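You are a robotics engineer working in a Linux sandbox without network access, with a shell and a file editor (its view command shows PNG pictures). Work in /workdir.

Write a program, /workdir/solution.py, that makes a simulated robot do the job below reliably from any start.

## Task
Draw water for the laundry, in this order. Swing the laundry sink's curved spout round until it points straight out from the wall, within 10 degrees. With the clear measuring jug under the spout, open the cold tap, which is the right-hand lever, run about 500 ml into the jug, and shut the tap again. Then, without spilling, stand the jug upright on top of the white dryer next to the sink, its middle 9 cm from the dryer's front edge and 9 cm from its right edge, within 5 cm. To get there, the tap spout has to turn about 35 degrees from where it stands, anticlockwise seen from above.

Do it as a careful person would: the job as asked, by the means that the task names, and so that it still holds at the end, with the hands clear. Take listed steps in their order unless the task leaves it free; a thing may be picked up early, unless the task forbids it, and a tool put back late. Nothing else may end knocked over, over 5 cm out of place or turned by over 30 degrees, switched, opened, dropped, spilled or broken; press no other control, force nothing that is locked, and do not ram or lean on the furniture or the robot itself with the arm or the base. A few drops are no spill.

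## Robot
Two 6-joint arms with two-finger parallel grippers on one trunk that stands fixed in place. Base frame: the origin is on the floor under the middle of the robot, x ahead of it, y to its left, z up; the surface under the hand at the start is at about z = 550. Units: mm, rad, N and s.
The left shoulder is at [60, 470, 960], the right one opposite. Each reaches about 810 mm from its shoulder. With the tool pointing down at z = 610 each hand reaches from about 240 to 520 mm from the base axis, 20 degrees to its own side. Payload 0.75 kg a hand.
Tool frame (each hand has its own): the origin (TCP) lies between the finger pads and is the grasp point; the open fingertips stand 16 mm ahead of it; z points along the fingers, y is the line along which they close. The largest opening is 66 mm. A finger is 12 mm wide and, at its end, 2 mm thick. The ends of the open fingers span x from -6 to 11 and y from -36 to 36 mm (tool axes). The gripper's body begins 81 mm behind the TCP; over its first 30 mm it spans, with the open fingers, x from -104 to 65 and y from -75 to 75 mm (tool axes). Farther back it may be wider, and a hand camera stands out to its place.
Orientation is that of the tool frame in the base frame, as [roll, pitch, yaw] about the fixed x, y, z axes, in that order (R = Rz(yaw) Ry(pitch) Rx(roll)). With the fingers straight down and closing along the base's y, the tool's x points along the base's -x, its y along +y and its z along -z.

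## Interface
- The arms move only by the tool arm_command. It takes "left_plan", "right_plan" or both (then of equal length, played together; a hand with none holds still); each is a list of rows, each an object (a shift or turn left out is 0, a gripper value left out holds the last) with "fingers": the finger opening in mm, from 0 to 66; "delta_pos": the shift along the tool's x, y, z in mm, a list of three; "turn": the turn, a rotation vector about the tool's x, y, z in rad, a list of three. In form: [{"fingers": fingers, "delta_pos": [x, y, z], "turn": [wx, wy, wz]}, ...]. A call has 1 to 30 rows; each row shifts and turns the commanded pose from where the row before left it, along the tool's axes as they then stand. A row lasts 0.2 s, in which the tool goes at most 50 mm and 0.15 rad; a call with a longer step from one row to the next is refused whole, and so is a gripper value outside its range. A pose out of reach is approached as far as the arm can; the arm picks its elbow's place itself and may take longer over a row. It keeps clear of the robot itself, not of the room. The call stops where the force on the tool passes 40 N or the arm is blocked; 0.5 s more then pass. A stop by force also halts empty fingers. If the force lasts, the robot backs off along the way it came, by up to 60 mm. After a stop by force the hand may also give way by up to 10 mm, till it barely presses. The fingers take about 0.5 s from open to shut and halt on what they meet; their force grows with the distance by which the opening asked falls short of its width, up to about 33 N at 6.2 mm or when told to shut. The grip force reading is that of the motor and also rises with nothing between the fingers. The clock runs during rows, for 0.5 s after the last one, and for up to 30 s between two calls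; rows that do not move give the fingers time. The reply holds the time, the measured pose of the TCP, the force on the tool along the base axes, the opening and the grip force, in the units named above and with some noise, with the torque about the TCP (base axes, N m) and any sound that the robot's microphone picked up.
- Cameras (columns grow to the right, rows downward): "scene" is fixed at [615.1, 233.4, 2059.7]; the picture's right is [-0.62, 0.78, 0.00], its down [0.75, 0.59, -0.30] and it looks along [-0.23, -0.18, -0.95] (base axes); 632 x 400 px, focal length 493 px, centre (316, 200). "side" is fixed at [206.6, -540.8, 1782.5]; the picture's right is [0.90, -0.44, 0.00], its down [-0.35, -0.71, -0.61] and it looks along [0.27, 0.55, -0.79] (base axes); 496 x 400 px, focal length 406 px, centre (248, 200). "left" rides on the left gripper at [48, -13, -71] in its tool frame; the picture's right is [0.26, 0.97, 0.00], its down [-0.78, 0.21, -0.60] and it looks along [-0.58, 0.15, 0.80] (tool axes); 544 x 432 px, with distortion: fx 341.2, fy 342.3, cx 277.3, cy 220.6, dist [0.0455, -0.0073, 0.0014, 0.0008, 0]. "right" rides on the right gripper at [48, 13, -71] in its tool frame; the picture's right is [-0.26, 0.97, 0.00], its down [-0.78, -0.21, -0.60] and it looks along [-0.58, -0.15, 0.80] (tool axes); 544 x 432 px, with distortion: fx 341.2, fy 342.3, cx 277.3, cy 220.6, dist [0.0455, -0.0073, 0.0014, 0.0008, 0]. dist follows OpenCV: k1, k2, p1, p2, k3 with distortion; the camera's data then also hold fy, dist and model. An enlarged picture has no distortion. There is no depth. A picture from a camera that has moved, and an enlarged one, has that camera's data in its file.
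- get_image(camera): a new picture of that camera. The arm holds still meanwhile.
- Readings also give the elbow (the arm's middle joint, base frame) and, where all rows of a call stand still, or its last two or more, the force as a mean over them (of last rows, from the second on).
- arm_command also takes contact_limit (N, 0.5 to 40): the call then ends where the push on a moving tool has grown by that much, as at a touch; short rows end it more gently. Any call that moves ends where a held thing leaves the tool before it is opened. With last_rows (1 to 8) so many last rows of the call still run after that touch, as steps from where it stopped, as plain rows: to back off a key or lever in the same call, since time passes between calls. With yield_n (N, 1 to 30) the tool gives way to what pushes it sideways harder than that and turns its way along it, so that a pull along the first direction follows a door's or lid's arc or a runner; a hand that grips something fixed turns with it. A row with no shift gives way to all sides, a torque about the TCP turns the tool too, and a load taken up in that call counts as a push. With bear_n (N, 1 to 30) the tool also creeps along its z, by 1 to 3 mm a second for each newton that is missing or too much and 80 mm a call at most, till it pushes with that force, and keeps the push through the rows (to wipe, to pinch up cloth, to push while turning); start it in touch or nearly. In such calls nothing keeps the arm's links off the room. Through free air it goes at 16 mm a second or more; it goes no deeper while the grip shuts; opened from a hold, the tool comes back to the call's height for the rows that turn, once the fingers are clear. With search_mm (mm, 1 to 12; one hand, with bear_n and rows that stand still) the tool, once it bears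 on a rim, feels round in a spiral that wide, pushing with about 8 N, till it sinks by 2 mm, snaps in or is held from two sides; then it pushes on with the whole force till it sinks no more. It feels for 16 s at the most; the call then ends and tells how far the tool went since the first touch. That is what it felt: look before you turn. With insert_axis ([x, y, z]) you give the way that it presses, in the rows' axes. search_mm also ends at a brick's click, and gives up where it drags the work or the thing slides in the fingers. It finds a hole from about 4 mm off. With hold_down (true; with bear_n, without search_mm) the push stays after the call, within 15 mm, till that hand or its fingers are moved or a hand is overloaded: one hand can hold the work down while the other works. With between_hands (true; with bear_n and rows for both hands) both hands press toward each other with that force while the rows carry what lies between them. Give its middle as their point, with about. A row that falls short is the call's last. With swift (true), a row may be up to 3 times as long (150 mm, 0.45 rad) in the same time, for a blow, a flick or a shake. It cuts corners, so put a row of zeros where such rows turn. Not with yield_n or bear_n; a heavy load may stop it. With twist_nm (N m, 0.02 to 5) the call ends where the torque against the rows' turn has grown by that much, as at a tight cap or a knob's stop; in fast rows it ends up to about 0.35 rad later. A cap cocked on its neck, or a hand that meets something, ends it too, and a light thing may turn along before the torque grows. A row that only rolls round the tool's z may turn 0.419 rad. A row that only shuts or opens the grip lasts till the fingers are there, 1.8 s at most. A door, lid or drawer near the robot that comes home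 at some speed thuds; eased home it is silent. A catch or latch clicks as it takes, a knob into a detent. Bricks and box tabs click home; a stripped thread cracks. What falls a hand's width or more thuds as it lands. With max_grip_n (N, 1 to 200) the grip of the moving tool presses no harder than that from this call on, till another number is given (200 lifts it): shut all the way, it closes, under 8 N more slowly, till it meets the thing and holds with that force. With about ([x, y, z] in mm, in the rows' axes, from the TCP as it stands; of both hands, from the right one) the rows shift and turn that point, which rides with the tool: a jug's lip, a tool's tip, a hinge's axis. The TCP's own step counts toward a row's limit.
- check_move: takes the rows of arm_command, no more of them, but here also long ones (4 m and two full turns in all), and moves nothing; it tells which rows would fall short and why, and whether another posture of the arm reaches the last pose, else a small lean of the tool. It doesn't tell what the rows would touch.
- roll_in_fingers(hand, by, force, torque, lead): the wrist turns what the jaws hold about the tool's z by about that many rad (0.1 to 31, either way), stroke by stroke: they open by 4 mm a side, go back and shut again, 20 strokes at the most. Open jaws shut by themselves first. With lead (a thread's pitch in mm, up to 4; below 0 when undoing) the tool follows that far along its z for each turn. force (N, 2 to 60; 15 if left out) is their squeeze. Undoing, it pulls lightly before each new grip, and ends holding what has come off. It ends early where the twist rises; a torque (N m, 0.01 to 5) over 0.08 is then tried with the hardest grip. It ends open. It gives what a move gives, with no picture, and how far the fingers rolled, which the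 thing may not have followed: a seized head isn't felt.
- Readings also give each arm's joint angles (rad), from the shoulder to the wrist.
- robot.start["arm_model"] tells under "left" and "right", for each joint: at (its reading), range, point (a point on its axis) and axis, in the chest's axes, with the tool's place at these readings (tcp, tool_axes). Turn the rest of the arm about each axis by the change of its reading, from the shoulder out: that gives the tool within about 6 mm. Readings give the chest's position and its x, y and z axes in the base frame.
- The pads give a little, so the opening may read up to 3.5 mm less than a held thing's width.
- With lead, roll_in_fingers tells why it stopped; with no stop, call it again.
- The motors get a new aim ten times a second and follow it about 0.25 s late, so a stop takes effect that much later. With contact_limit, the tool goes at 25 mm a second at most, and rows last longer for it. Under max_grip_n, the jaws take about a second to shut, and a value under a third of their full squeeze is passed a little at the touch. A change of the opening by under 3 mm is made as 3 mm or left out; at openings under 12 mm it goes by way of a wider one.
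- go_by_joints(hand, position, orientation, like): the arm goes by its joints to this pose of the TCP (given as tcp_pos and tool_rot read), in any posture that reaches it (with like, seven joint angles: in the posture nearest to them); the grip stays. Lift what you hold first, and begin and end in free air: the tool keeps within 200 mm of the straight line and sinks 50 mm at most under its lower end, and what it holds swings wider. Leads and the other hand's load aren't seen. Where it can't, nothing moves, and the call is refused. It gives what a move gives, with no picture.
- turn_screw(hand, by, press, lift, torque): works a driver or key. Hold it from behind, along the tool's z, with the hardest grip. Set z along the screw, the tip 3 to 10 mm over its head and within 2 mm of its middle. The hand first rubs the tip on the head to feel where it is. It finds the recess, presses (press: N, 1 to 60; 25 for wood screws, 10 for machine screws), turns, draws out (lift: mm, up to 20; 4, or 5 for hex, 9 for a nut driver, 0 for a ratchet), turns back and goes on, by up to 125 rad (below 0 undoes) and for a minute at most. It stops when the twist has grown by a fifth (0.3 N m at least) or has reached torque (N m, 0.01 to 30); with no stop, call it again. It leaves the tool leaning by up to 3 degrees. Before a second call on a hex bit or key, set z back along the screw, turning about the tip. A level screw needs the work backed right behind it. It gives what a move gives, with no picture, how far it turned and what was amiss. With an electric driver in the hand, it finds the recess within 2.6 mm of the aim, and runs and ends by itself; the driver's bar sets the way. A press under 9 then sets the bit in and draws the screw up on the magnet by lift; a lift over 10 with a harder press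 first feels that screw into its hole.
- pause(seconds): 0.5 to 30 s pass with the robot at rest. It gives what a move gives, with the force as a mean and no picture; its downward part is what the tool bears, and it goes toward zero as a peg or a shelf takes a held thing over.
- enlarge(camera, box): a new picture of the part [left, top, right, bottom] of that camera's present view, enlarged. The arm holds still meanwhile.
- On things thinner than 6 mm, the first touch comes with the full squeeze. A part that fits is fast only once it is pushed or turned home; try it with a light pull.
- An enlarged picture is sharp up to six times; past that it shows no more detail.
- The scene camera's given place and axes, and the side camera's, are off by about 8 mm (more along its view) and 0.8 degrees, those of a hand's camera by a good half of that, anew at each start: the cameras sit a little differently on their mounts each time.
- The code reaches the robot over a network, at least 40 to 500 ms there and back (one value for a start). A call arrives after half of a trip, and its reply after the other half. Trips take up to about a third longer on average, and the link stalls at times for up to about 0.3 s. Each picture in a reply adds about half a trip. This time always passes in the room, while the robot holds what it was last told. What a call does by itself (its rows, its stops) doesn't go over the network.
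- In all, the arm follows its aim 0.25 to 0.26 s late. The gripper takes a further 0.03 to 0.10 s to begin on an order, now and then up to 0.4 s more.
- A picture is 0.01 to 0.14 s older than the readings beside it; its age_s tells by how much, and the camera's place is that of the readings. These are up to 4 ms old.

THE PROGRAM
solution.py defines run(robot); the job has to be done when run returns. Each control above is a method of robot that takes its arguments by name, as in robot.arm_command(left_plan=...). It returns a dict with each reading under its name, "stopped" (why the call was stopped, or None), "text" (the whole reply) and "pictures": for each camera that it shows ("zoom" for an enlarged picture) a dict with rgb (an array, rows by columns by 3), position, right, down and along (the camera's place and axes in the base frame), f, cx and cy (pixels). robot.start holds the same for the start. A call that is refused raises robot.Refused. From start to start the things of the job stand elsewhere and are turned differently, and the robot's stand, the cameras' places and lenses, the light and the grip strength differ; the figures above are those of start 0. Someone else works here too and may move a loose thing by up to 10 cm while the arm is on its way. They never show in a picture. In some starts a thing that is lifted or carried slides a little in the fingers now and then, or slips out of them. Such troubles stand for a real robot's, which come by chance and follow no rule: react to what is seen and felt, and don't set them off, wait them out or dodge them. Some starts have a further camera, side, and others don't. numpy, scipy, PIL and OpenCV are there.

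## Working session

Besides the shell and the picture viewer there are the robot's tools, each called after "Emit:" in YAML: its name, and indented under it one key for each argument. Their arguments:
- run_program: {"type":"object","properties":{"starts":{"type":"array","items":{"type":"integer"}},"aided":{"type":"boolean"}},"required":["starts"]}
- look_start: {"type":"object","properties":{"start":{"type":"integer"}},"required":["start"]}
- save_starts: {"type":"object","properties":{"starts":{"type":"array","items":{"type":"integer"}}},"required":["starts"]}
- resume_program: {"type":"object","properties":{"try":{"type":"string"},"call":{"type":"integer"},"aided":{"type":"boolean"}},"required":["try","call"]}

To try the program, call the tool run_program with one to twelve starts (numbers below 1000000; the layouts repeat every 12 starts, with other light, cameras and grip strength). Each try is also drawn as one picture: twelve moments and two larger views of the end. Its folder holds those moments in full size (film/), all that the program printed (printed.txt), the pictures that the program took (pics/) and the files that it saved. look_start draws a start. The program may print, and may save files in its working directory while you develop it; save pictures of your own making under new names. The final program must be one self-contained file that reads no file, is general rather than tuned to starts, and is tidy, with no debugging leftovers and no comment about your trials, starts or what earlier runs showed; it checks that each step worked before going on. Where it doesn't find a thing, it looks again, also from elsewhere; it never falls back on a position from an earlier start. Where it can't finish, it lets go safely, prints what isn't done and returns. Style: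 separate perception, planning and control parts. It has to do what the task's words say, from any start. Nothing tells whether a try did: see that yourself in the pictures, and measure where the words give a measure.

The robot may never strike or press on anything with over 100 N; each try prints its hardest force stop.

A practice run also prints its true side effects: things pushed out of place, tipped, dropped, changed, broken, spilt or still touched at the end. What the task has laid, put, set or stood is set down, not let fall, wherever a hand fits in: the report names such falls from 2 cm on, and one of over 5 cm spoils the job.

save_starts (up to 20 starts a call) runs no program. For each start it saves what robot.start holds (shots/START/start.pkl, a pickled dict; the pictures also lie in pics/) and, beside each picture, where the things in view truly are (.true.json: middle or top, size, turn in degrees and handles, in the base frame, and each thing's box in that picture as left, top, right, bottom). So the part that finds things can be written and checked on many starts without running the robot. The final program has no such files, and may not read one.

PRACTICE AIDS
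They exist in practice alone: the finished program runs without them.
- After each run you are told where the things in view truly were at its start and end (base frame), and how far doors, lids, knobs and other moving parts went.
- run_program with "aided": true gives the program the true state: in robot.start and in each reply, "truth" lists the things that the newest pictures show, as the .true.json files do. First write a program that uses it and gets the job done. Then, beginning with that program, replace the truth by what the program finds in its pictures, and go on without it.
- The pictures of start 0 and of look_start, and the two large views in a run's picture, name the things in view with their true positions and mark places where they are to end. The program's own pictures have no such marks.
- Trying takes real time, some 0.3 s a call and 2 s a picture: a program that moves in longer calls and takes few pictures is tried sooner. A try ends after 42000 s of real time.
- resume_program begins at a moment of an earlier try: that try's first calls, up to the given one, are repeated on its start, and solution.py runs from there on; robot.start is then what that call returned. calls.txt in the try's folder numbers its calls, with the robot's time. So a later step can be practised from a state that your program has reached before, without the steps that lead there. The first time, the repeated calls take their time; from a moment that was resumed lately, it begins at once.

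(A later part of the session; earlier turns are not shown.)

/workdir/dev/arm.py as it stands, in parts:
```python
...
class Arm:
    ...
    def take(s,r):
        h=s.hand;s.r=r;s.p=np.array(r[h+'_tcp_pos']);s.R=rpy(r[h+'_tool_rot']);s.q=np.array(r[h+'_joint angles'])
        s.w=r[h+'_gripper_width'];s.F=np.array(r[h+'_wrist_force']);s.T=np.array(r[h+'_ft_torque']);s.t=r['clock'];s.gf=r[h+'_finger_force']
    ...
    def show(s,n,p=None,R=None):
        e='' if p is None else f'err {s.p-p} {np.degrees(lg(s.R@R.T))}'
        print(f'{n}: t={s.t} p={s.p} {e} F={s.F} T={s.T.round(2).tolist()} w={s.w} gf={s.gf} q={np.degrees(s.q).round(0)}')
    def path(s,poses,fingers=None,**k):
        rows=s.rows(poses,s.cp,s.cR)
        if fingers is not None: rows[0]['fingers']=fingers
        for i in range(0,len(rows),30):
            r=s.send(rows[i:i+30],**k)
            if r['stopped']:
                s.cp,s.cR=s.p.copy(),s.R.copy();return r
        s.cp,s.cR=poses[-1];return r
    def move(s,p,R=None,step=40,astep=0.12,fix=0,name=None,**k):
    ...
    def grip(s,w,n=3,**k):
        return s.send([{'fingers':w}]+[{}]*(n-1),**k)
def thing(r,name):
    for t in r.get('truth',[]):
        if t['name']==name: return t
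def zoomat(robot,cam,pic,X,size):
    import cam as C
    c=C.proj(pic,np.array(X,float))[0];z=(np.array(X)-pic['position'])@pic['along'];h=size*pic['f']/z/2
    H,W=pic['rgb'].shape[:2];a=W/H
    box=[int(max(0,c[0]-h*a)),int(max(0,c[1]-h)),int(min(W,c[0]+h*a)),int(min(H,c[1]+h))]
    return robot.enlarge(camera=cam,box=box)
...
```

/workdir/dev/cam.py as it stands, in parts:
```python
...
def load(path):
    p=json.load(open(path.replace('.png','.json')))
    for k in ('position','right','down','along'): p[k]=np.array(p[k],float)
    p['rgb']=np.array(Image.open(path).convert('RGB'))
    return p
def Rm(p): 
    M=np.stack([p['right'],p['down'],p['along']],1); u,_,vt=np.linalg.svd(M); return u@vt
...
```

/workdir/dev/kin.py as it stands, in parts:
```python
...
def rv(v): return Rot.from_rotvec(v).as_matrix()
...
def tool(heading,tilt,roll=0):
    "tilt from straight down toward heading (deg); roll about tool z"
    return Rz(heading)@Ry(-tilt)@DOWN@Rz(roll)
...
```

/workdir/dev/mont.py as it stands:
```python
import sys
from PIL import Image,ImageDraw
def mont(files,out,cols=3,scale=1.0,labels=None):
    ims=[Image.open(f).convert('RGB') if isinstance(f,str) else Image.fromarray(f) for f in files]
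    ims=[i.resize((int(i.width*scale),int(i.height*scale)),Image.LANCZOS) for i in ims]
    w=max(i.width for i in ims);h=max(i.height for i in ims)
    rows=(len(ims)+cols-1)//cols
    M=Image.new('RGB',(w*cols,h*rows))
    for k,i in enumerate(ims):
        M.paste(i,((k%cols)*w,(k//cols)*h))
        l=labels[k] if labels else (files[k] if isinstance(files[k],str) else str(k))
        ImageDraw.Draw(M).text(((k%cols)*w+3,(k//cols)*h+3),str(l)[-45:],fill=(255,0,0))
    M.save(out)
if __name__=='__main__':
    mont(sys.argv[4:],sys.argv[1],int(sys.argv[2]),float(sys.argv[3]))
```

```bash
cd /workdir; python3 dev/mont.py dev/m.png 4 0.9 $(ls runs/004_start8/pics/*.png | grep -v '/000' | sed -n '1p;2p;3p;10p;11p;12p;13p;14p;15p' | sed -n '1,3p;4,8p'); ls runs/004_start8/pics/*.png | tr '\n' ' '
```

```text
runs/004_start8/pics/000_left.png runs/004_start8/pics/000_right.png runs/004_start8/pics/000_scene.png runs/004_start8/pics/000_side.png runs/004_start8/pics/003_right.png runs/004_start8/pics/007_right.png runs/004_start8/pics/008_zoom.png runs/004_start8/pics/012_right.png runs/004_start8/pics/014_right.png runs/004_start8/pics/016_right.png runs/004_start8/pics/019_right.png runs/004_start8/pics/021_right.png runs/004_start8/pics/027_right.png runs/004_start8/pics/029_right.png runs/004_start8/pics/033_left.png runs/004_start8/pics/034_zoom.png runs/004_start8/pics/038_right.png runs/004_start8/pics/039_zoom.png 
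```

View /workdir/dev/m.png

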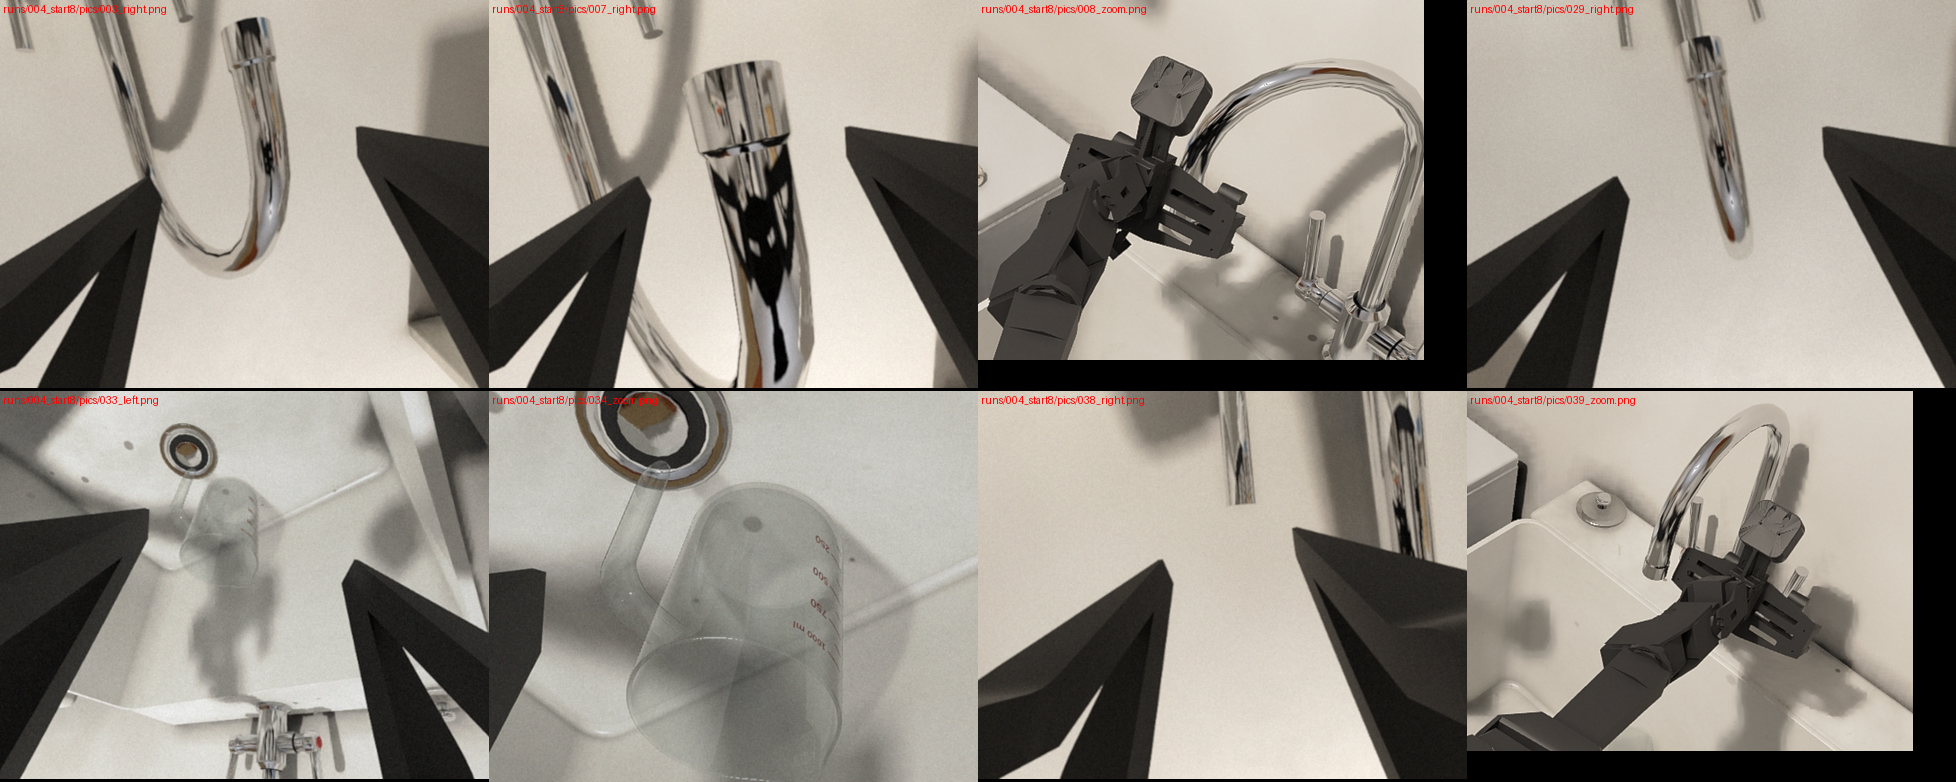

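```bash
cd /workdir; cat >> dev/arm.py <<'E'
import pickle
def model(): return pickle.load(open('/workdir/shots/8/start.pkl','rb'))
E
cat > solution.py <<'E'
import sys; sys.path.insert(0,'/workdir/dev')
from arm import *
def run(robot):
    print(list(robot.start))
    M=model();robot.start=robot.pause(seconds=0.5)
    A=Arm(robot,'right',M);L=Arm(robot,'left',M);S=M['pictures']
    H=np.array([797,-342,910.]);J=np.array([615,-270,622.])
    at=lambda a:H+72*np.array([-np.sin(np.radians(a)),0,np.cos(np.radians(a))])
    R=tool(15,65)
    A.move(at(0)-R[:,2]*50,R,fix=1,name='pre')
    A.move(at(0),R,step=10,fix=1,name='at');robot.get_image(camera='right')
    A.grip(0,max_grip_n=15);A.show('grip')
    lp=robot.get_image(camera='left')['pictures']['left']
    for a in (5,10,15,20,25,30):
        A.move(at(a),step=8,name=f'arc{a}');r=robot.get_image(camera='right');print(thing(r,'cold tap'),[l for l in A.r['text'].split('\n') if not l.startswith(('left','right','chest','clock'))])
        r=zoomat(robot,'left',lp,J,230);print(thing(r,'measuring jug'))
    zoomat(robot,'side',S['side'],[640,-270,850],700)
    for i in range(3):
        A.take(robot.pause(seconds=2));print(A.t);r=zoomat(robot,'left',lp,J,230);print(thing(r,'measuring jug'))
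    A.path([(at(a),R) for a in (22,14,6,0,-4)]);A.show('shut');r=robot.get_image(camera='right');print(thing(r,'cold tap'))
    r=zoomat(robot,'left',lp,J,230);zoomat(robot,'side',S['side'],J,230)
    A.grip(40);A.move(at(0)-R[:,2]*80,R,step=20,name='back');r=robot.get_image(camera='right');print(thing(r,'cold tap'))
E
```

```text
(no output)
```

Emit:
resume_program:
  try: "004_start8"
  call: 34
  aided: true

```text
start 8: the program ran to its end; ended at 64 s after 39 calls; force stops 0; side effects: none; picture: runs/005_start8/film.png
truly, at the start (base frame, mm): tap spout middle [733.0, -225.0, 1130.0], turned to -35.0 degrees (shut 0.0, open 60.0); measuring jug middle [615.0, -270.0, 622.0], turned 180.0 degrees; tumble dryer top top [535.0, 410.0, 850.0], turned -90.0 degrees; hand towel middle [552.0, 548.0, 861.0], its own corners [[401.0, 650.0, 853.0], [399.0, 643.0, 859.0], [397.0, 635.0, 864.0], [415.0, 649.0, 870.0]], 26% lying open; tumble dryer program dial middle [236.0, 415.0, 776.0], turned to 0.0 degrees (shut 0.0, open 315.0); tumble dryer water tank middle [318.0, 598.0, 768.0], slid to 0.0 (shut 0.0, open 200.0)
truly, at the end (base frame, mm): tap spout middle [719.0, -274.0, 1130.0], turned to 2.6 degrees (shut 0.0, open 60.0); measuring jug middle [615.0, -270.0, 622.0], turned 180.0 degrees; tumble dryer top top [535.0, 410.0, 850.0], turned -90.0 degrees; cold tap middle [795.0, -334.0, 931.0], turned to 4.9 degrees (shut 0.0, open 85.0); hot tap middle [797.0, -206.0, 931.0], turned to 0.0 degrees (shut 0.0, open 85.0); hand towel middle [552.0, 248.0, 861.0], its own corners [[401.0, 350.0, 853.0], [399.0, 343.0, 859.0], [396.0, 335.0, 864.0], [415.0, 349.0, 870.0]], 26% lying open; plug middle [814.0, -50.0, 873.0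], turned -90.0 degrees
truly, parts that move: tap spout turns from 0 (shut) to 60 (open) degrees: -35 at the start, -35 to 3 on the way, 2.6 at the end; tumble dryer program dial turns from 0 (shut) to 315 (open) degrees: 0 at the start, 0 to 0 on the way, 0 at the end; tumble dryer water tank slides from 0 (shut) to 200 (open) mm: 0 at the start, 0 to 0 on the way, 0 at the end; hot tap turns from 0 (shut) to 85 (open) degrees: 0 at the start, 0 to 0 on the way, 0 at the end; cold tap turns from 0 (shut) to 85 (open) degrees: 0 at the start, 0 to 32.9 on the way, 4.9 at the end
': 180.0, 'tilt': 0, 'foot_top_z': [550.0, 695.0], 'handles': [[535.0, -270.0, 630.0]]}
arc25: t=47.6 p=[ 770.2 -333.9  976.1] err [3.6 8.1 0.8] [ 0.  -0.5  0.5] F=[24.8  2.   2.4] T=[-0.07, 0.19, 0.16] w=10.9 gf=14.1 q=[  9.  44.   0.  60.  31.  12. -33.]
{'name': 'cold tap', 'centre': [788.0, -334.0, 929.0], 'handles': [[768.0, -342.0, 969.0]], 'moves': 'turns', 'axis': [0.0, -1.0, 0.0], 'pivot': [797.0, -311.0, 910.0], 'now': 26.0, 'shut_open': [0.0, 85.0]} []
{'name': 'measuring jug', 'centre': [615.0, -270.0, 622.0], 'size': [173.0, 120.0, 145.0], 'yaw': 180.0, 'tilt': 0, 'foot_top_z': [550.0, 695.0], 'handles': [[535.0, -270.0, 630.0]]}
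arc30: t=48.7 p=[ 764.7 -333.8  973.3] err [3.7 8.2 0.9] [-0.  -0.4  0.5] F=[23.9  3.   0.3] T=[-0.04, 0.16, 0.2] w=10.9 gf=14.6 q=[  9.  43.   0.  63.  34.  10. -36.]
{'name': 'cold tap', 'centre': [786.0, -334.0, 928.0], 'handles': [[762.0, -342.0, 965.0]], 'moves': 'turns', 'axis': [0.0, -1.0, 0.0], 'pivot': [797.0, -311.0, 910.0], 'now': 32.0, 'shut_open': [0.0, 85.0]} []
{'name': 'measuring jug', 'centre': [615.0, -270.0, 622.0], 'size': [173.0, 120.0, 145.0], 'yaw': 180.0, 'tilt': 0, 'foot_top_z': [550.0, 695.0], 'handles': [[535.0, -270.0, 630.0]]}
51.8
{'name': 'measuring jug', 'centre': [615.0, -270.0, 622.0], 'size': [173.0, 120.0, 145.0], 'yaw': 180.0, 'tilt': 0, 'foot_top_z': [550.0, 695.0], 'handles': [[535.0, -270.0, 630.0]]}
54.6
{'name': 'measuring jug', 'centre': [615.0, -270.0, 622.0], 'size': [173.0, 120.0, 145.0], 'yaw': 180.0, 'tilt': 0, 'foot_top_z': [550.0, 695.0], 'handles': [[535.0, -270.0, 630.0]]}
57.3
{'name': 'measuring jug', 'centre': [615.0, -270.0, 622.0], 'size': [173.0, 120.0, 145.0], 'yaw': 180.0, 'tilt': 0, 'foot_top_z': [550.0, 695.0], 'handles': [[535.0, -270.0, 630.0]]}
shut: t=59.1 p=[ 800.8 -332.9  983.7]  F=[-35.9   0.3   0.5] T=[0.36, -0.18, -0.07] w=9.4 gf=14.0 q=[  9.  53.   0.  42.  19.  21. -20.]
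{'name': 'cold tap', 'centre': [795.0, -334.0, 931.0], 'handles': [[791.0, -342.0, 975.0]], 'moves': 'turns', 'axis': [0.0, -1.0, 0.0], 'pivot': [797.0, -311.0, 910.0], 'now': 5.0, 'shut_open': [0.0, 85.0]}
back: t=63.5 p=[ 731.6 -358.4  991.2] err [  4.6   2.4 -24.6] [-0.6  1.9  0.5] F=[21.4  0.7 -3.8] T=[-0.02, 0.3, 0.22] w=39.8 gf=0.0 q=[  7.  34.   0.  74.  38.  12. -41.]
{'name': 'cold tap', 'centre': [795.0, -334.0, 931.0], 'handles': [[791.0, -342.0, 975.0]], 'moves': 'turns', 'axis': [0.0, -1.0, 0.0], 'pivot': [797.0, -311.0, 910.0], 'now': 4.9, 'shut_open': [0.0, 85.0]}
```

```bash
cd /workdir; grep -v "measuring jug" runs/005_start8/printed.txt | sed -e "s/{'name.*'now'/now/" | cut -c1-190| head -20; python3 dev/mont.py dev/m.png 4 0.85 $(ls runs/005_start8/pics/*zoom.png | tail -12)
```

```text
['stopped', 'text', 'clock', 'left_tcp_pos', 'left_tool_rot', 'left_wrist_force', 'left_ft_torque', 'left_gripper_width', 'left_finger_force', 'left_joint angles', 'left_elbow', 'right_tcp_p
pre: t=36.5 p=[ 753.3 -352.7 1002.5] err [ 0.1  1.  -0.6] [-0.4  0.1 -0. ] F=[-20.8   0.6   0.4] T=[-0.09, -0.24, -0.09] w=41.7 gf=0.0 q=[  8.  38.   0.  66.  29.  13. -32.]
at: t=38.9 p=[ 798.5 -341.6  982.1] err [1.5 0.4 0.1] [-0.1  0.   0.1] F=[ 4.  -1.   4.1] T=[-0.05, 0.37, 0.13] w=41.7 gf=0.0 q=[  8.  51.   0.  45.  19.  20. -21.]
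grip: t=41.5 p=[ 797.6 -335.1  981.5]  F=[-6.   1.4  1.4] T=[0.25, -0.09, -0.06] w=12.1 gf=12.1 q=[  9.  51.   0.  45.  20.  19. -20.]
arc5: t=42.5 p=[ 794.6 -335.1  981.3] err [ 3.9  6.9 -0.4] [ 1.4 -0.2 -0.1] F=[32.7  4.7  4.2] T=[0.37, 0.22, 0.05] w=11.7 gf=15.3 q=[  9.  50.   0.  48.  21.  17. -22.]
now: 2.7, 'shut_open': [0.0, 85.0]} []
arc10: t=43.6 p=[ 788.7 -334.8  981. ] err [4.2 7.2 0.1] [ 1.4 -0.2 -0.1] F=[31.   4.3  4. ] T=[0.3, 0.26, 0.13] w=11.3 gf=13.0 q=[  9.  49.   0.  51.  23.  16. -23.]
now: 7.7, 'shut_open': [0.0, 85.0]} []
arc15: t=45.3 p=[ 782.3 -334.2  980.1] err [3.9 7.8 0.6] [ 0.1 -0.5  0.4] F=[25.6  3.7  4. ] T=[0.02, 0.21, 0.08] w=10.9 gf=14.7 q=[  9.  47.   0.  55.  25.  14. -27.]
now: 13.8, 'shut_open': [0.0, 85.0]} []
arc20: t=46.4 p=[ 775.9 -334.   978.5] err [3.5 8.  0.8] [ 0.1 -0.5  0.4] F=[26.8  3.6  2.6] T=[-0.05, 0.21, 0.18] w=10.9 gf=15.0 q=[  9.  45.   0.  58.  27.  13. -29.]
now: 20.3, 'shut_open': [0.0, 85.0]} []
arc25: t=47.6 p=[ 770.2 -333.9  976.1] err [3.6 8.1 0.8] [ 0.  -0.5  0.5] F=[24.8  2.   2.4] T=[-0.07, 0.19, 0.16] w=10.9 gf=14.1 q=[  9.  44.   0.  60.  31.  12. -33.]
now: 26.0, 'shut_open': [0.0, 85.0]} []
arc30: t=48.7 p=[ 764.7 -333.8  973.3] err [3.7 8.2 0.9] [-0.  -0.4  0.5] F=[23.9  3.   0.3] T=[-0.04, 0.16, 0.2] w=10.9 gf=14.6 q=[  9.  43.   0.  63.  34.  10. -36.]
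now: 32.0, 'shut_open': [0.0, 85.0]} []
51.8
54.6
57.3
shut: t=59.1 p=[ 800.8 -332.9  983.7]  F=[-35.9   0.3   0.5] T=[0.36, -0.18, -0.07] w=9.4 gf=14.0 q=[  9.  53.   0.  42.  19.  21. -20.]
```

View /workdir/dev/m.png

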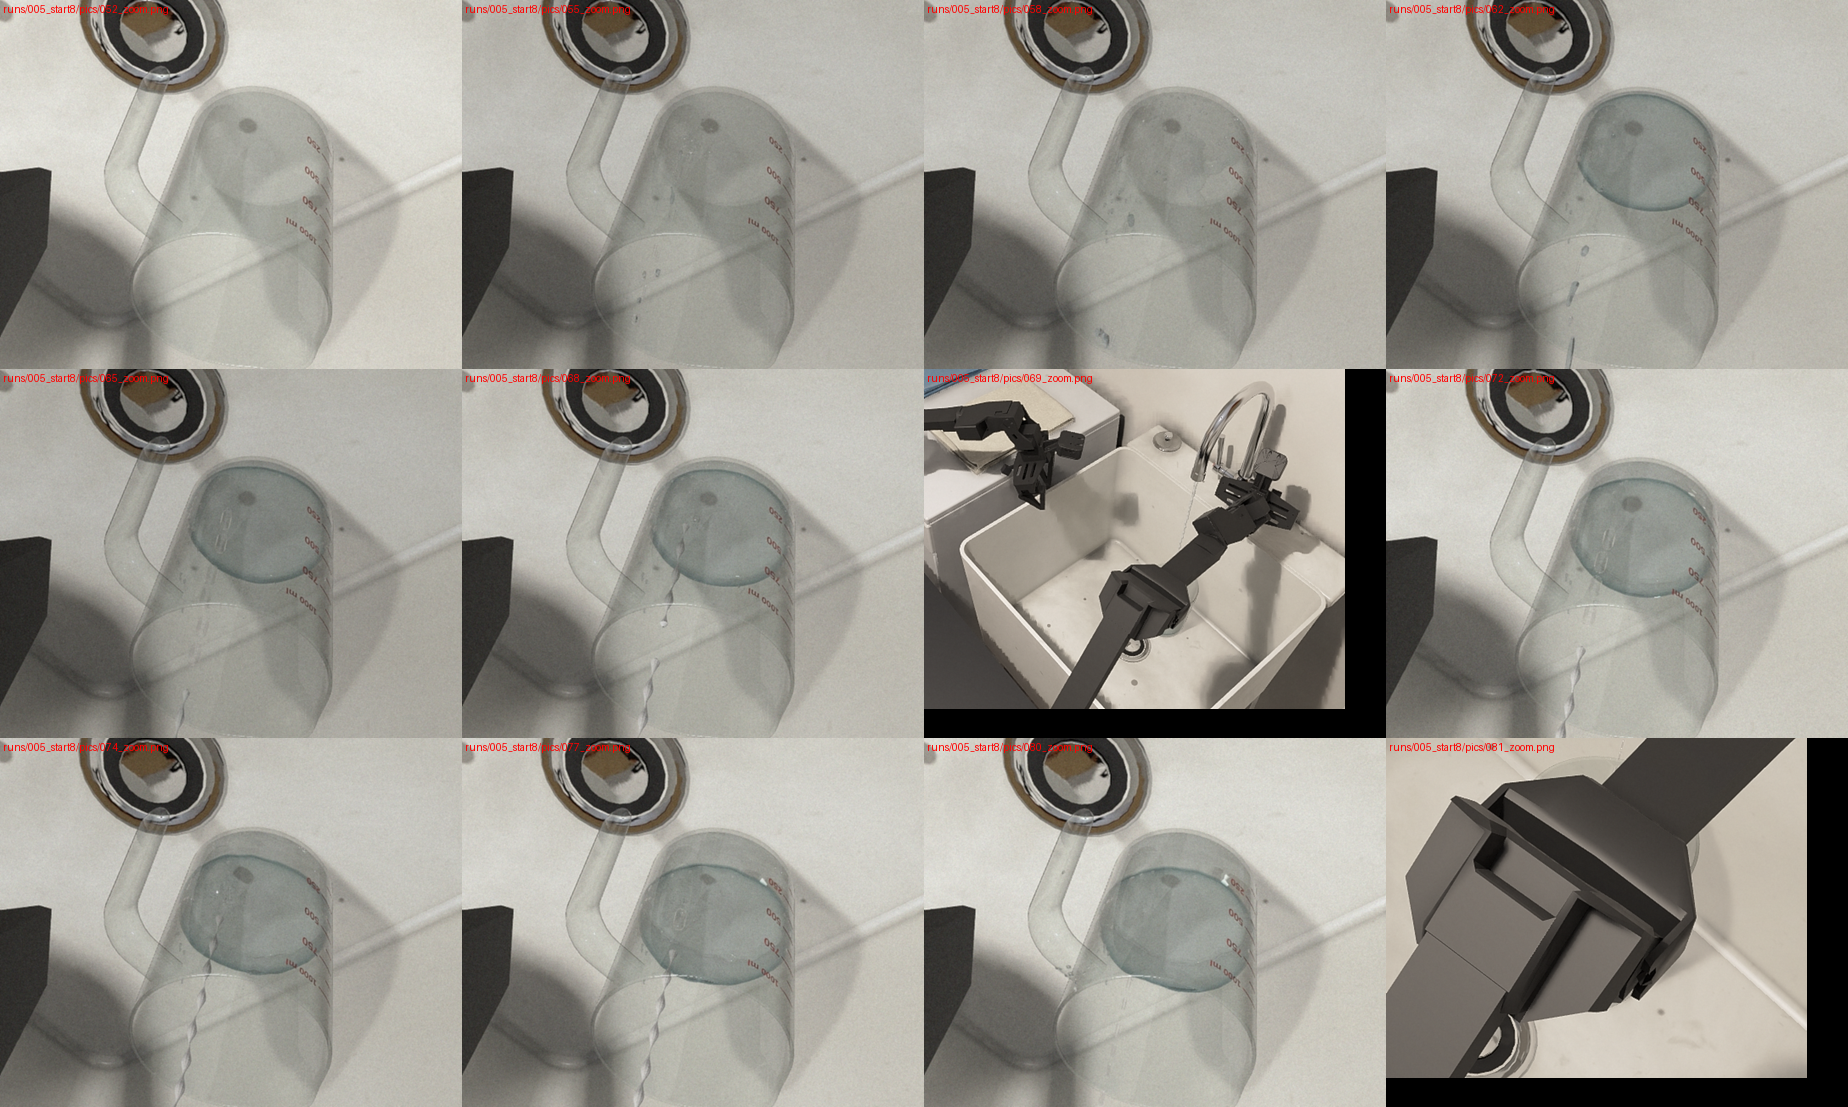

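```bash
cd /workdir; cat > dev/vis.py <<'E'
import numpy as np, cv2, json
from scipy.ndimage import map_coordinates
from scipy.optimize import least_squares
from kin import rv,lg,unit,Rz
import cam as C
from PIL import Image
class View:
    def __init__(s,p):
        if isinstance(p,str): p=C.load(p)
        s.pos=np.array(p['position'],float);s.R=C.Rm(p);s.f=np.array([p['f'],p.get('fy',p['f'])]);s.c=np.array([p['cx'],p['cy']])-0.5
        rgb=np.asarray(p['rgb'])
        if 'dist' in p:
            K=np.array([[s.f[0],0,s.c[0]],[0,s.f[1],s.c[1]],[0,0,1]])
            m=cv2.initUndistortRectifyMap(K,np.array(p['dist'],float),None,K,rgb.shape[1::-1],cv2.CV_32FC1)
            rgb=cv2.remap(rgb,*m,cv2.INTER_CUBIC,borderMode=cv2.BORDER_REPLICATE)
        s.rgb=rgb;s.g=rgb.astype(np.float32).mean(2);s.d=np.zeros(6)
    def pose(s,d=None):
        d=s.d if d is None else d
        return s.pos+d[:3],rv(d[3:])@s.R
    def proj(s,X,d=None):
        p,R=s.pose(d);Y=(X-p)@R
        return s.c+s.f*Y[...,:2]/np.maximum(Y[...,2:],1)
    def ray(s,uv):
        p,R=s.pose();r=R@np.r_[(np.array(uv)-s.c)/s.f,1];return r/np.linalg.norm(r)
def rrect(x0,x1,y0,y1,r,z,step=15):
    P=[]
    cs=[(x1-r,y1-r,0),(x0+r,y1-r,90),(x0+r,y0+r,180),(x1-r,y0+r,270)]
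    for cx,cy,a in cs:
        for t in np.radians(a+np.linspace(0,90,7)):P.append([cx+r*np.cos(t),cy+r*np.sin(t),z])
    P.append(P[0]);return np.array(P)
def circle(c,r,n=48):
    t=np.linspace(0,2*np.pi,n+1);return np.array(c)+r*np.stack([np.cos(t),np.sin(t),0*t],1)
def draw(v,curves,scale=2,col=(255,0,0),im=None):
    if im is None: im=cv2.resize(v.rgb,None,fx=scale,fy=scale,interpolation=cv2.INTER_CUBIC)
    for c in curves:
        uv=(v.proj(np.array(c,float))+0.5)*scale-0.5
        cv2.polylines(im,[np.clip(uv*16,-1e6,1e6).astype(np.int32)],False,col,1,cv2.LINE_AA,4)
    return im
E
cat > solution.py <<'E'
import sys; sys.path.insert(0,'/workdir/dev')
from arm import *
def run(robot):
    A=Arm(robot,'right');S=robot.start['pictures']
    y=thing(robot.start,'tap spout')['pivot'][1]
    for w in (66,40,20,0,66):
        A.grip(w,5);robot.get_image(camera='right');print(A.w)
    A.move([250,-520,1150],tool(-10,0))
    for cam in ('side','scene'):
        for X,s in (([255,y+270,870],120),([735,y+270,870],160),([255,y-270,870],120),([735,y-270,870],160),([535,y,550],110),([797,y,930],200),([700,y+50,1130],260),([255,y+380,850],140),(thing(robot.start,'measuring jug')['centre'],200)):
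            try: zoomat(robot,cam,S[cam],X,s)
            except Exception as e: print(cam,X,e)
        robot.get_image(camera=cam)
E
```

```text
(no output)
```

Emit:
run_program:
  starts: [6,15]
  aided: true

```text
start 6: the program ran to its end; ended at 16 s after 31 calls; force stops 0; side effects: none; picture: runs/006_start6/film.png
truly, at the start (base frame, mm): tap spout middle [733.0, -225.0, 1130.0], turned to -35.0 degrees (shut 0.0, open 60.0); measuring jug middle [593.0, -264.0, 622.0], turned 91.0 degrees; tumble dryer top top [535.0, 410.0, 850.0], turned -90.0 degrees; hand towel middle [552.0, 549.0, 861.0], its own corners [[401.0, 650.0, 853.0], [399.0, 643.0, 859.0], [396.0, 635.0, 864.0], [415.0, 649.0, 870.0]], 26% lying open; tumble dryer program dial middle [236.0, 415.0, 776.0], turned to 0.0 degrees (shut 0.0, open 315.0); tumble dryer water tank middle [318.0, 598.0, 768.0], slid to 0.0 (shut 0.0, open 200.0)
truly, at the end (base frame, mm): tap spout middle [733.0, -225.0, 1130.0], turned to -35.0 degrees (shut 0.0, open 60.0); measuring jug middle [593.0, -264.0, 622.0], turned 91.0 degrees; tumble dryer top top [535.0, 410.0, 850.0], turned -90.0 degrees; hand towel middle [552.0, 549.0, 861.0], its own corners [[401.0, 650.0, 853.0], [399.0, 643.0, 859.0], [396.0, 635.0, 864.0], [415.0, 649.0, 870.0]], 26% lying open; tumble dryer program dial middle [236.0, 415.0, 776.0], turned to 0.0 degrees (shut 0.0, open 315.0); tumble dryer water tank middle [318.0, 598.0, 768.0], slid to 0.0 (shut 0.0, open 200.0)
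truly, parts that move: tap spout turns from 0 (shut) to 60 (open) degrees: -35 at the start, -35 to -35 on the way, -35 at the end; tumble dryer program dial turns from 0 (shut) to 315 (open) degrees: 0 at the start, 0 to 0 on the way, 0 at the end; tumble dryer water tank slides from 0 (shut) to 200 (open) mm: 0 at the start, 0 to 0 on the way, 0 at the end
66.0
40.0
20.0
0.0
66.0
side [255, -540.0, 870] 412 is not a number from 0 to 400
scene [255, -540.0, 870] 461 is not a number from 0 to 400

start 15: the program ran to its end; ended at 20 s after 31 calls; force stops 0; side effects: none; picture: runs/006_start15/film.png
truly, at the start (base frame, mm): tap spout middle [733.0, -175.0, 1130.0], turned to -35.0 degrees (shut 0.0, open 60.0); measuring jug middle [573.0, -189.0, 622.0], turned 89.0 degrees; tumble dryer top top [535.0, 460.0, 850.0], turned -90.0 degrees; tumble dryer program dial middle [236.0, 465.0, 776.0], turned to 0.0 degrees (shut 0.0, open 315.0); hand towel middle [552.0, 599.0, 861.0], its own corners [[401.0, 700.0, 853.0], [399.0, 693.0, 859.0], [396.0, 685.0, 864.0], [415.0, 699.0, 870.0]], 26% lying open; hand towel middle [552.0, 299.0, 861.0], its own corners [[401.0, 400.0, 853.0], [399.0, 393.0, 859.0], [396.0, 385.0, 864.0], [415.0, 399.0, 870.0]], 26% lying open; tumble dryer water tank middle [318.0, 648.0, 768.0], slid to 0.0 (shut 0.0, open 200.0)
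truly, at the end (base frame, mm): tap spout middle [733.0, -175.0, 1130.0], turned to -35.0 degrees (shut 0.0, open 60.0); measuring jug middle [573.0, -189.0, 622.0], turned 89.0 degrees; tumble dryer top top [535.0, 460.0, 850.0], turned -90.0 degrees; tumble dryer program dial middle [236.0, 465.0, 776.0], turned to 0.0 degrees (shut 0.0, open 315.0); hand towel middle [552.0, 599.0, 861.0], its own corners [[401.0, 700.0, 853.0], [399.0, 693.0, 859.0], [396.0, 685.0, 864.0], [415.0, 699.0, 870.0]], 26% lying open; hand towel middle [552.0, 299.0, 861.0], its own corners [[401.0, 400.0, 853.0], [399.0, 393.0, 859.0], [396.0, 385.0, 864.0], [415.0, 399.0, 870.0]], 26% lying open; tumble dryer water tank middle [318.0, 648.0, 768.0], slid to 0.0 (shut 0.0, open 200.0)
truly, parts that move: tap spout turns from 0 (shut) to 60 (open) degrees: -35 at the start, -35 to -35 on the way, -35 at the end; tumble dryer program dial turns from 0 (shut) to 315 (open) degrees: 0 at the start, 0 to 0 on the way, 0 at the end; tumble dryer water tank slides from 0 (shut) to 200 (open) mm: 0 at the start, 0 to 0 on the way, 0 at the end
65.9
40.0
20.2
0.0
65.9
side [255, -490.0, 870] 471 is not a number from 0 to 400
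scene [255, -490.0, 870] 420 is not a number from 0 to 400
```

```bash
cd /workdir; cat > dev/t3.py <<'E'
import sys; sys.path.insert(0,'dev')
from vis import *; from mont import mont; import glob
def model(y):
    o=np.array([0,y,0])
    M=[rrect(245,745,-280,280,40,870),rrect(255,735,-270,270,30,870),rrect(290,700,-235,235,20,550),circle([535,0,550],30),circle([535,0,550],20),
       [[745,-280,870],[850,-280,870],[850,280,870],[745,280,870]],[[797,0,870],[797,0,1125]],[[797,-73,910],[797,73,910]],[[797,-64,910],[797,-76,1000]],[[797,64,910],[797,76,1000]],
       [[820,380,850],[250,380,850],[250,980,850]],circle([797,0,870],26)]
    a=np.radians(-35);t=np.linspace(0,np.pi,20);r=np.r_[95-95*np.cos(t),190];z=np.r_[1125+95*np.sin(t),1075]
    M.append(np.stack([797-r*np.cos(a),-r*np.sin(a),z],1))
    return [np.array(m,float)+o for m in M]
fs=sorted(glob.glob('runs/006_start15/pics/*zoom.png'))
ims=[draw(View(f),model(-220),1) for f in fs]
mont([i[:,(i.shape[1]-496)//2:][:,:496] for i in ims],'dev/m.png',4,1,[f[-12:] for f in fs])
E
python3 dev/t3.py
```

```text
(no output)
```

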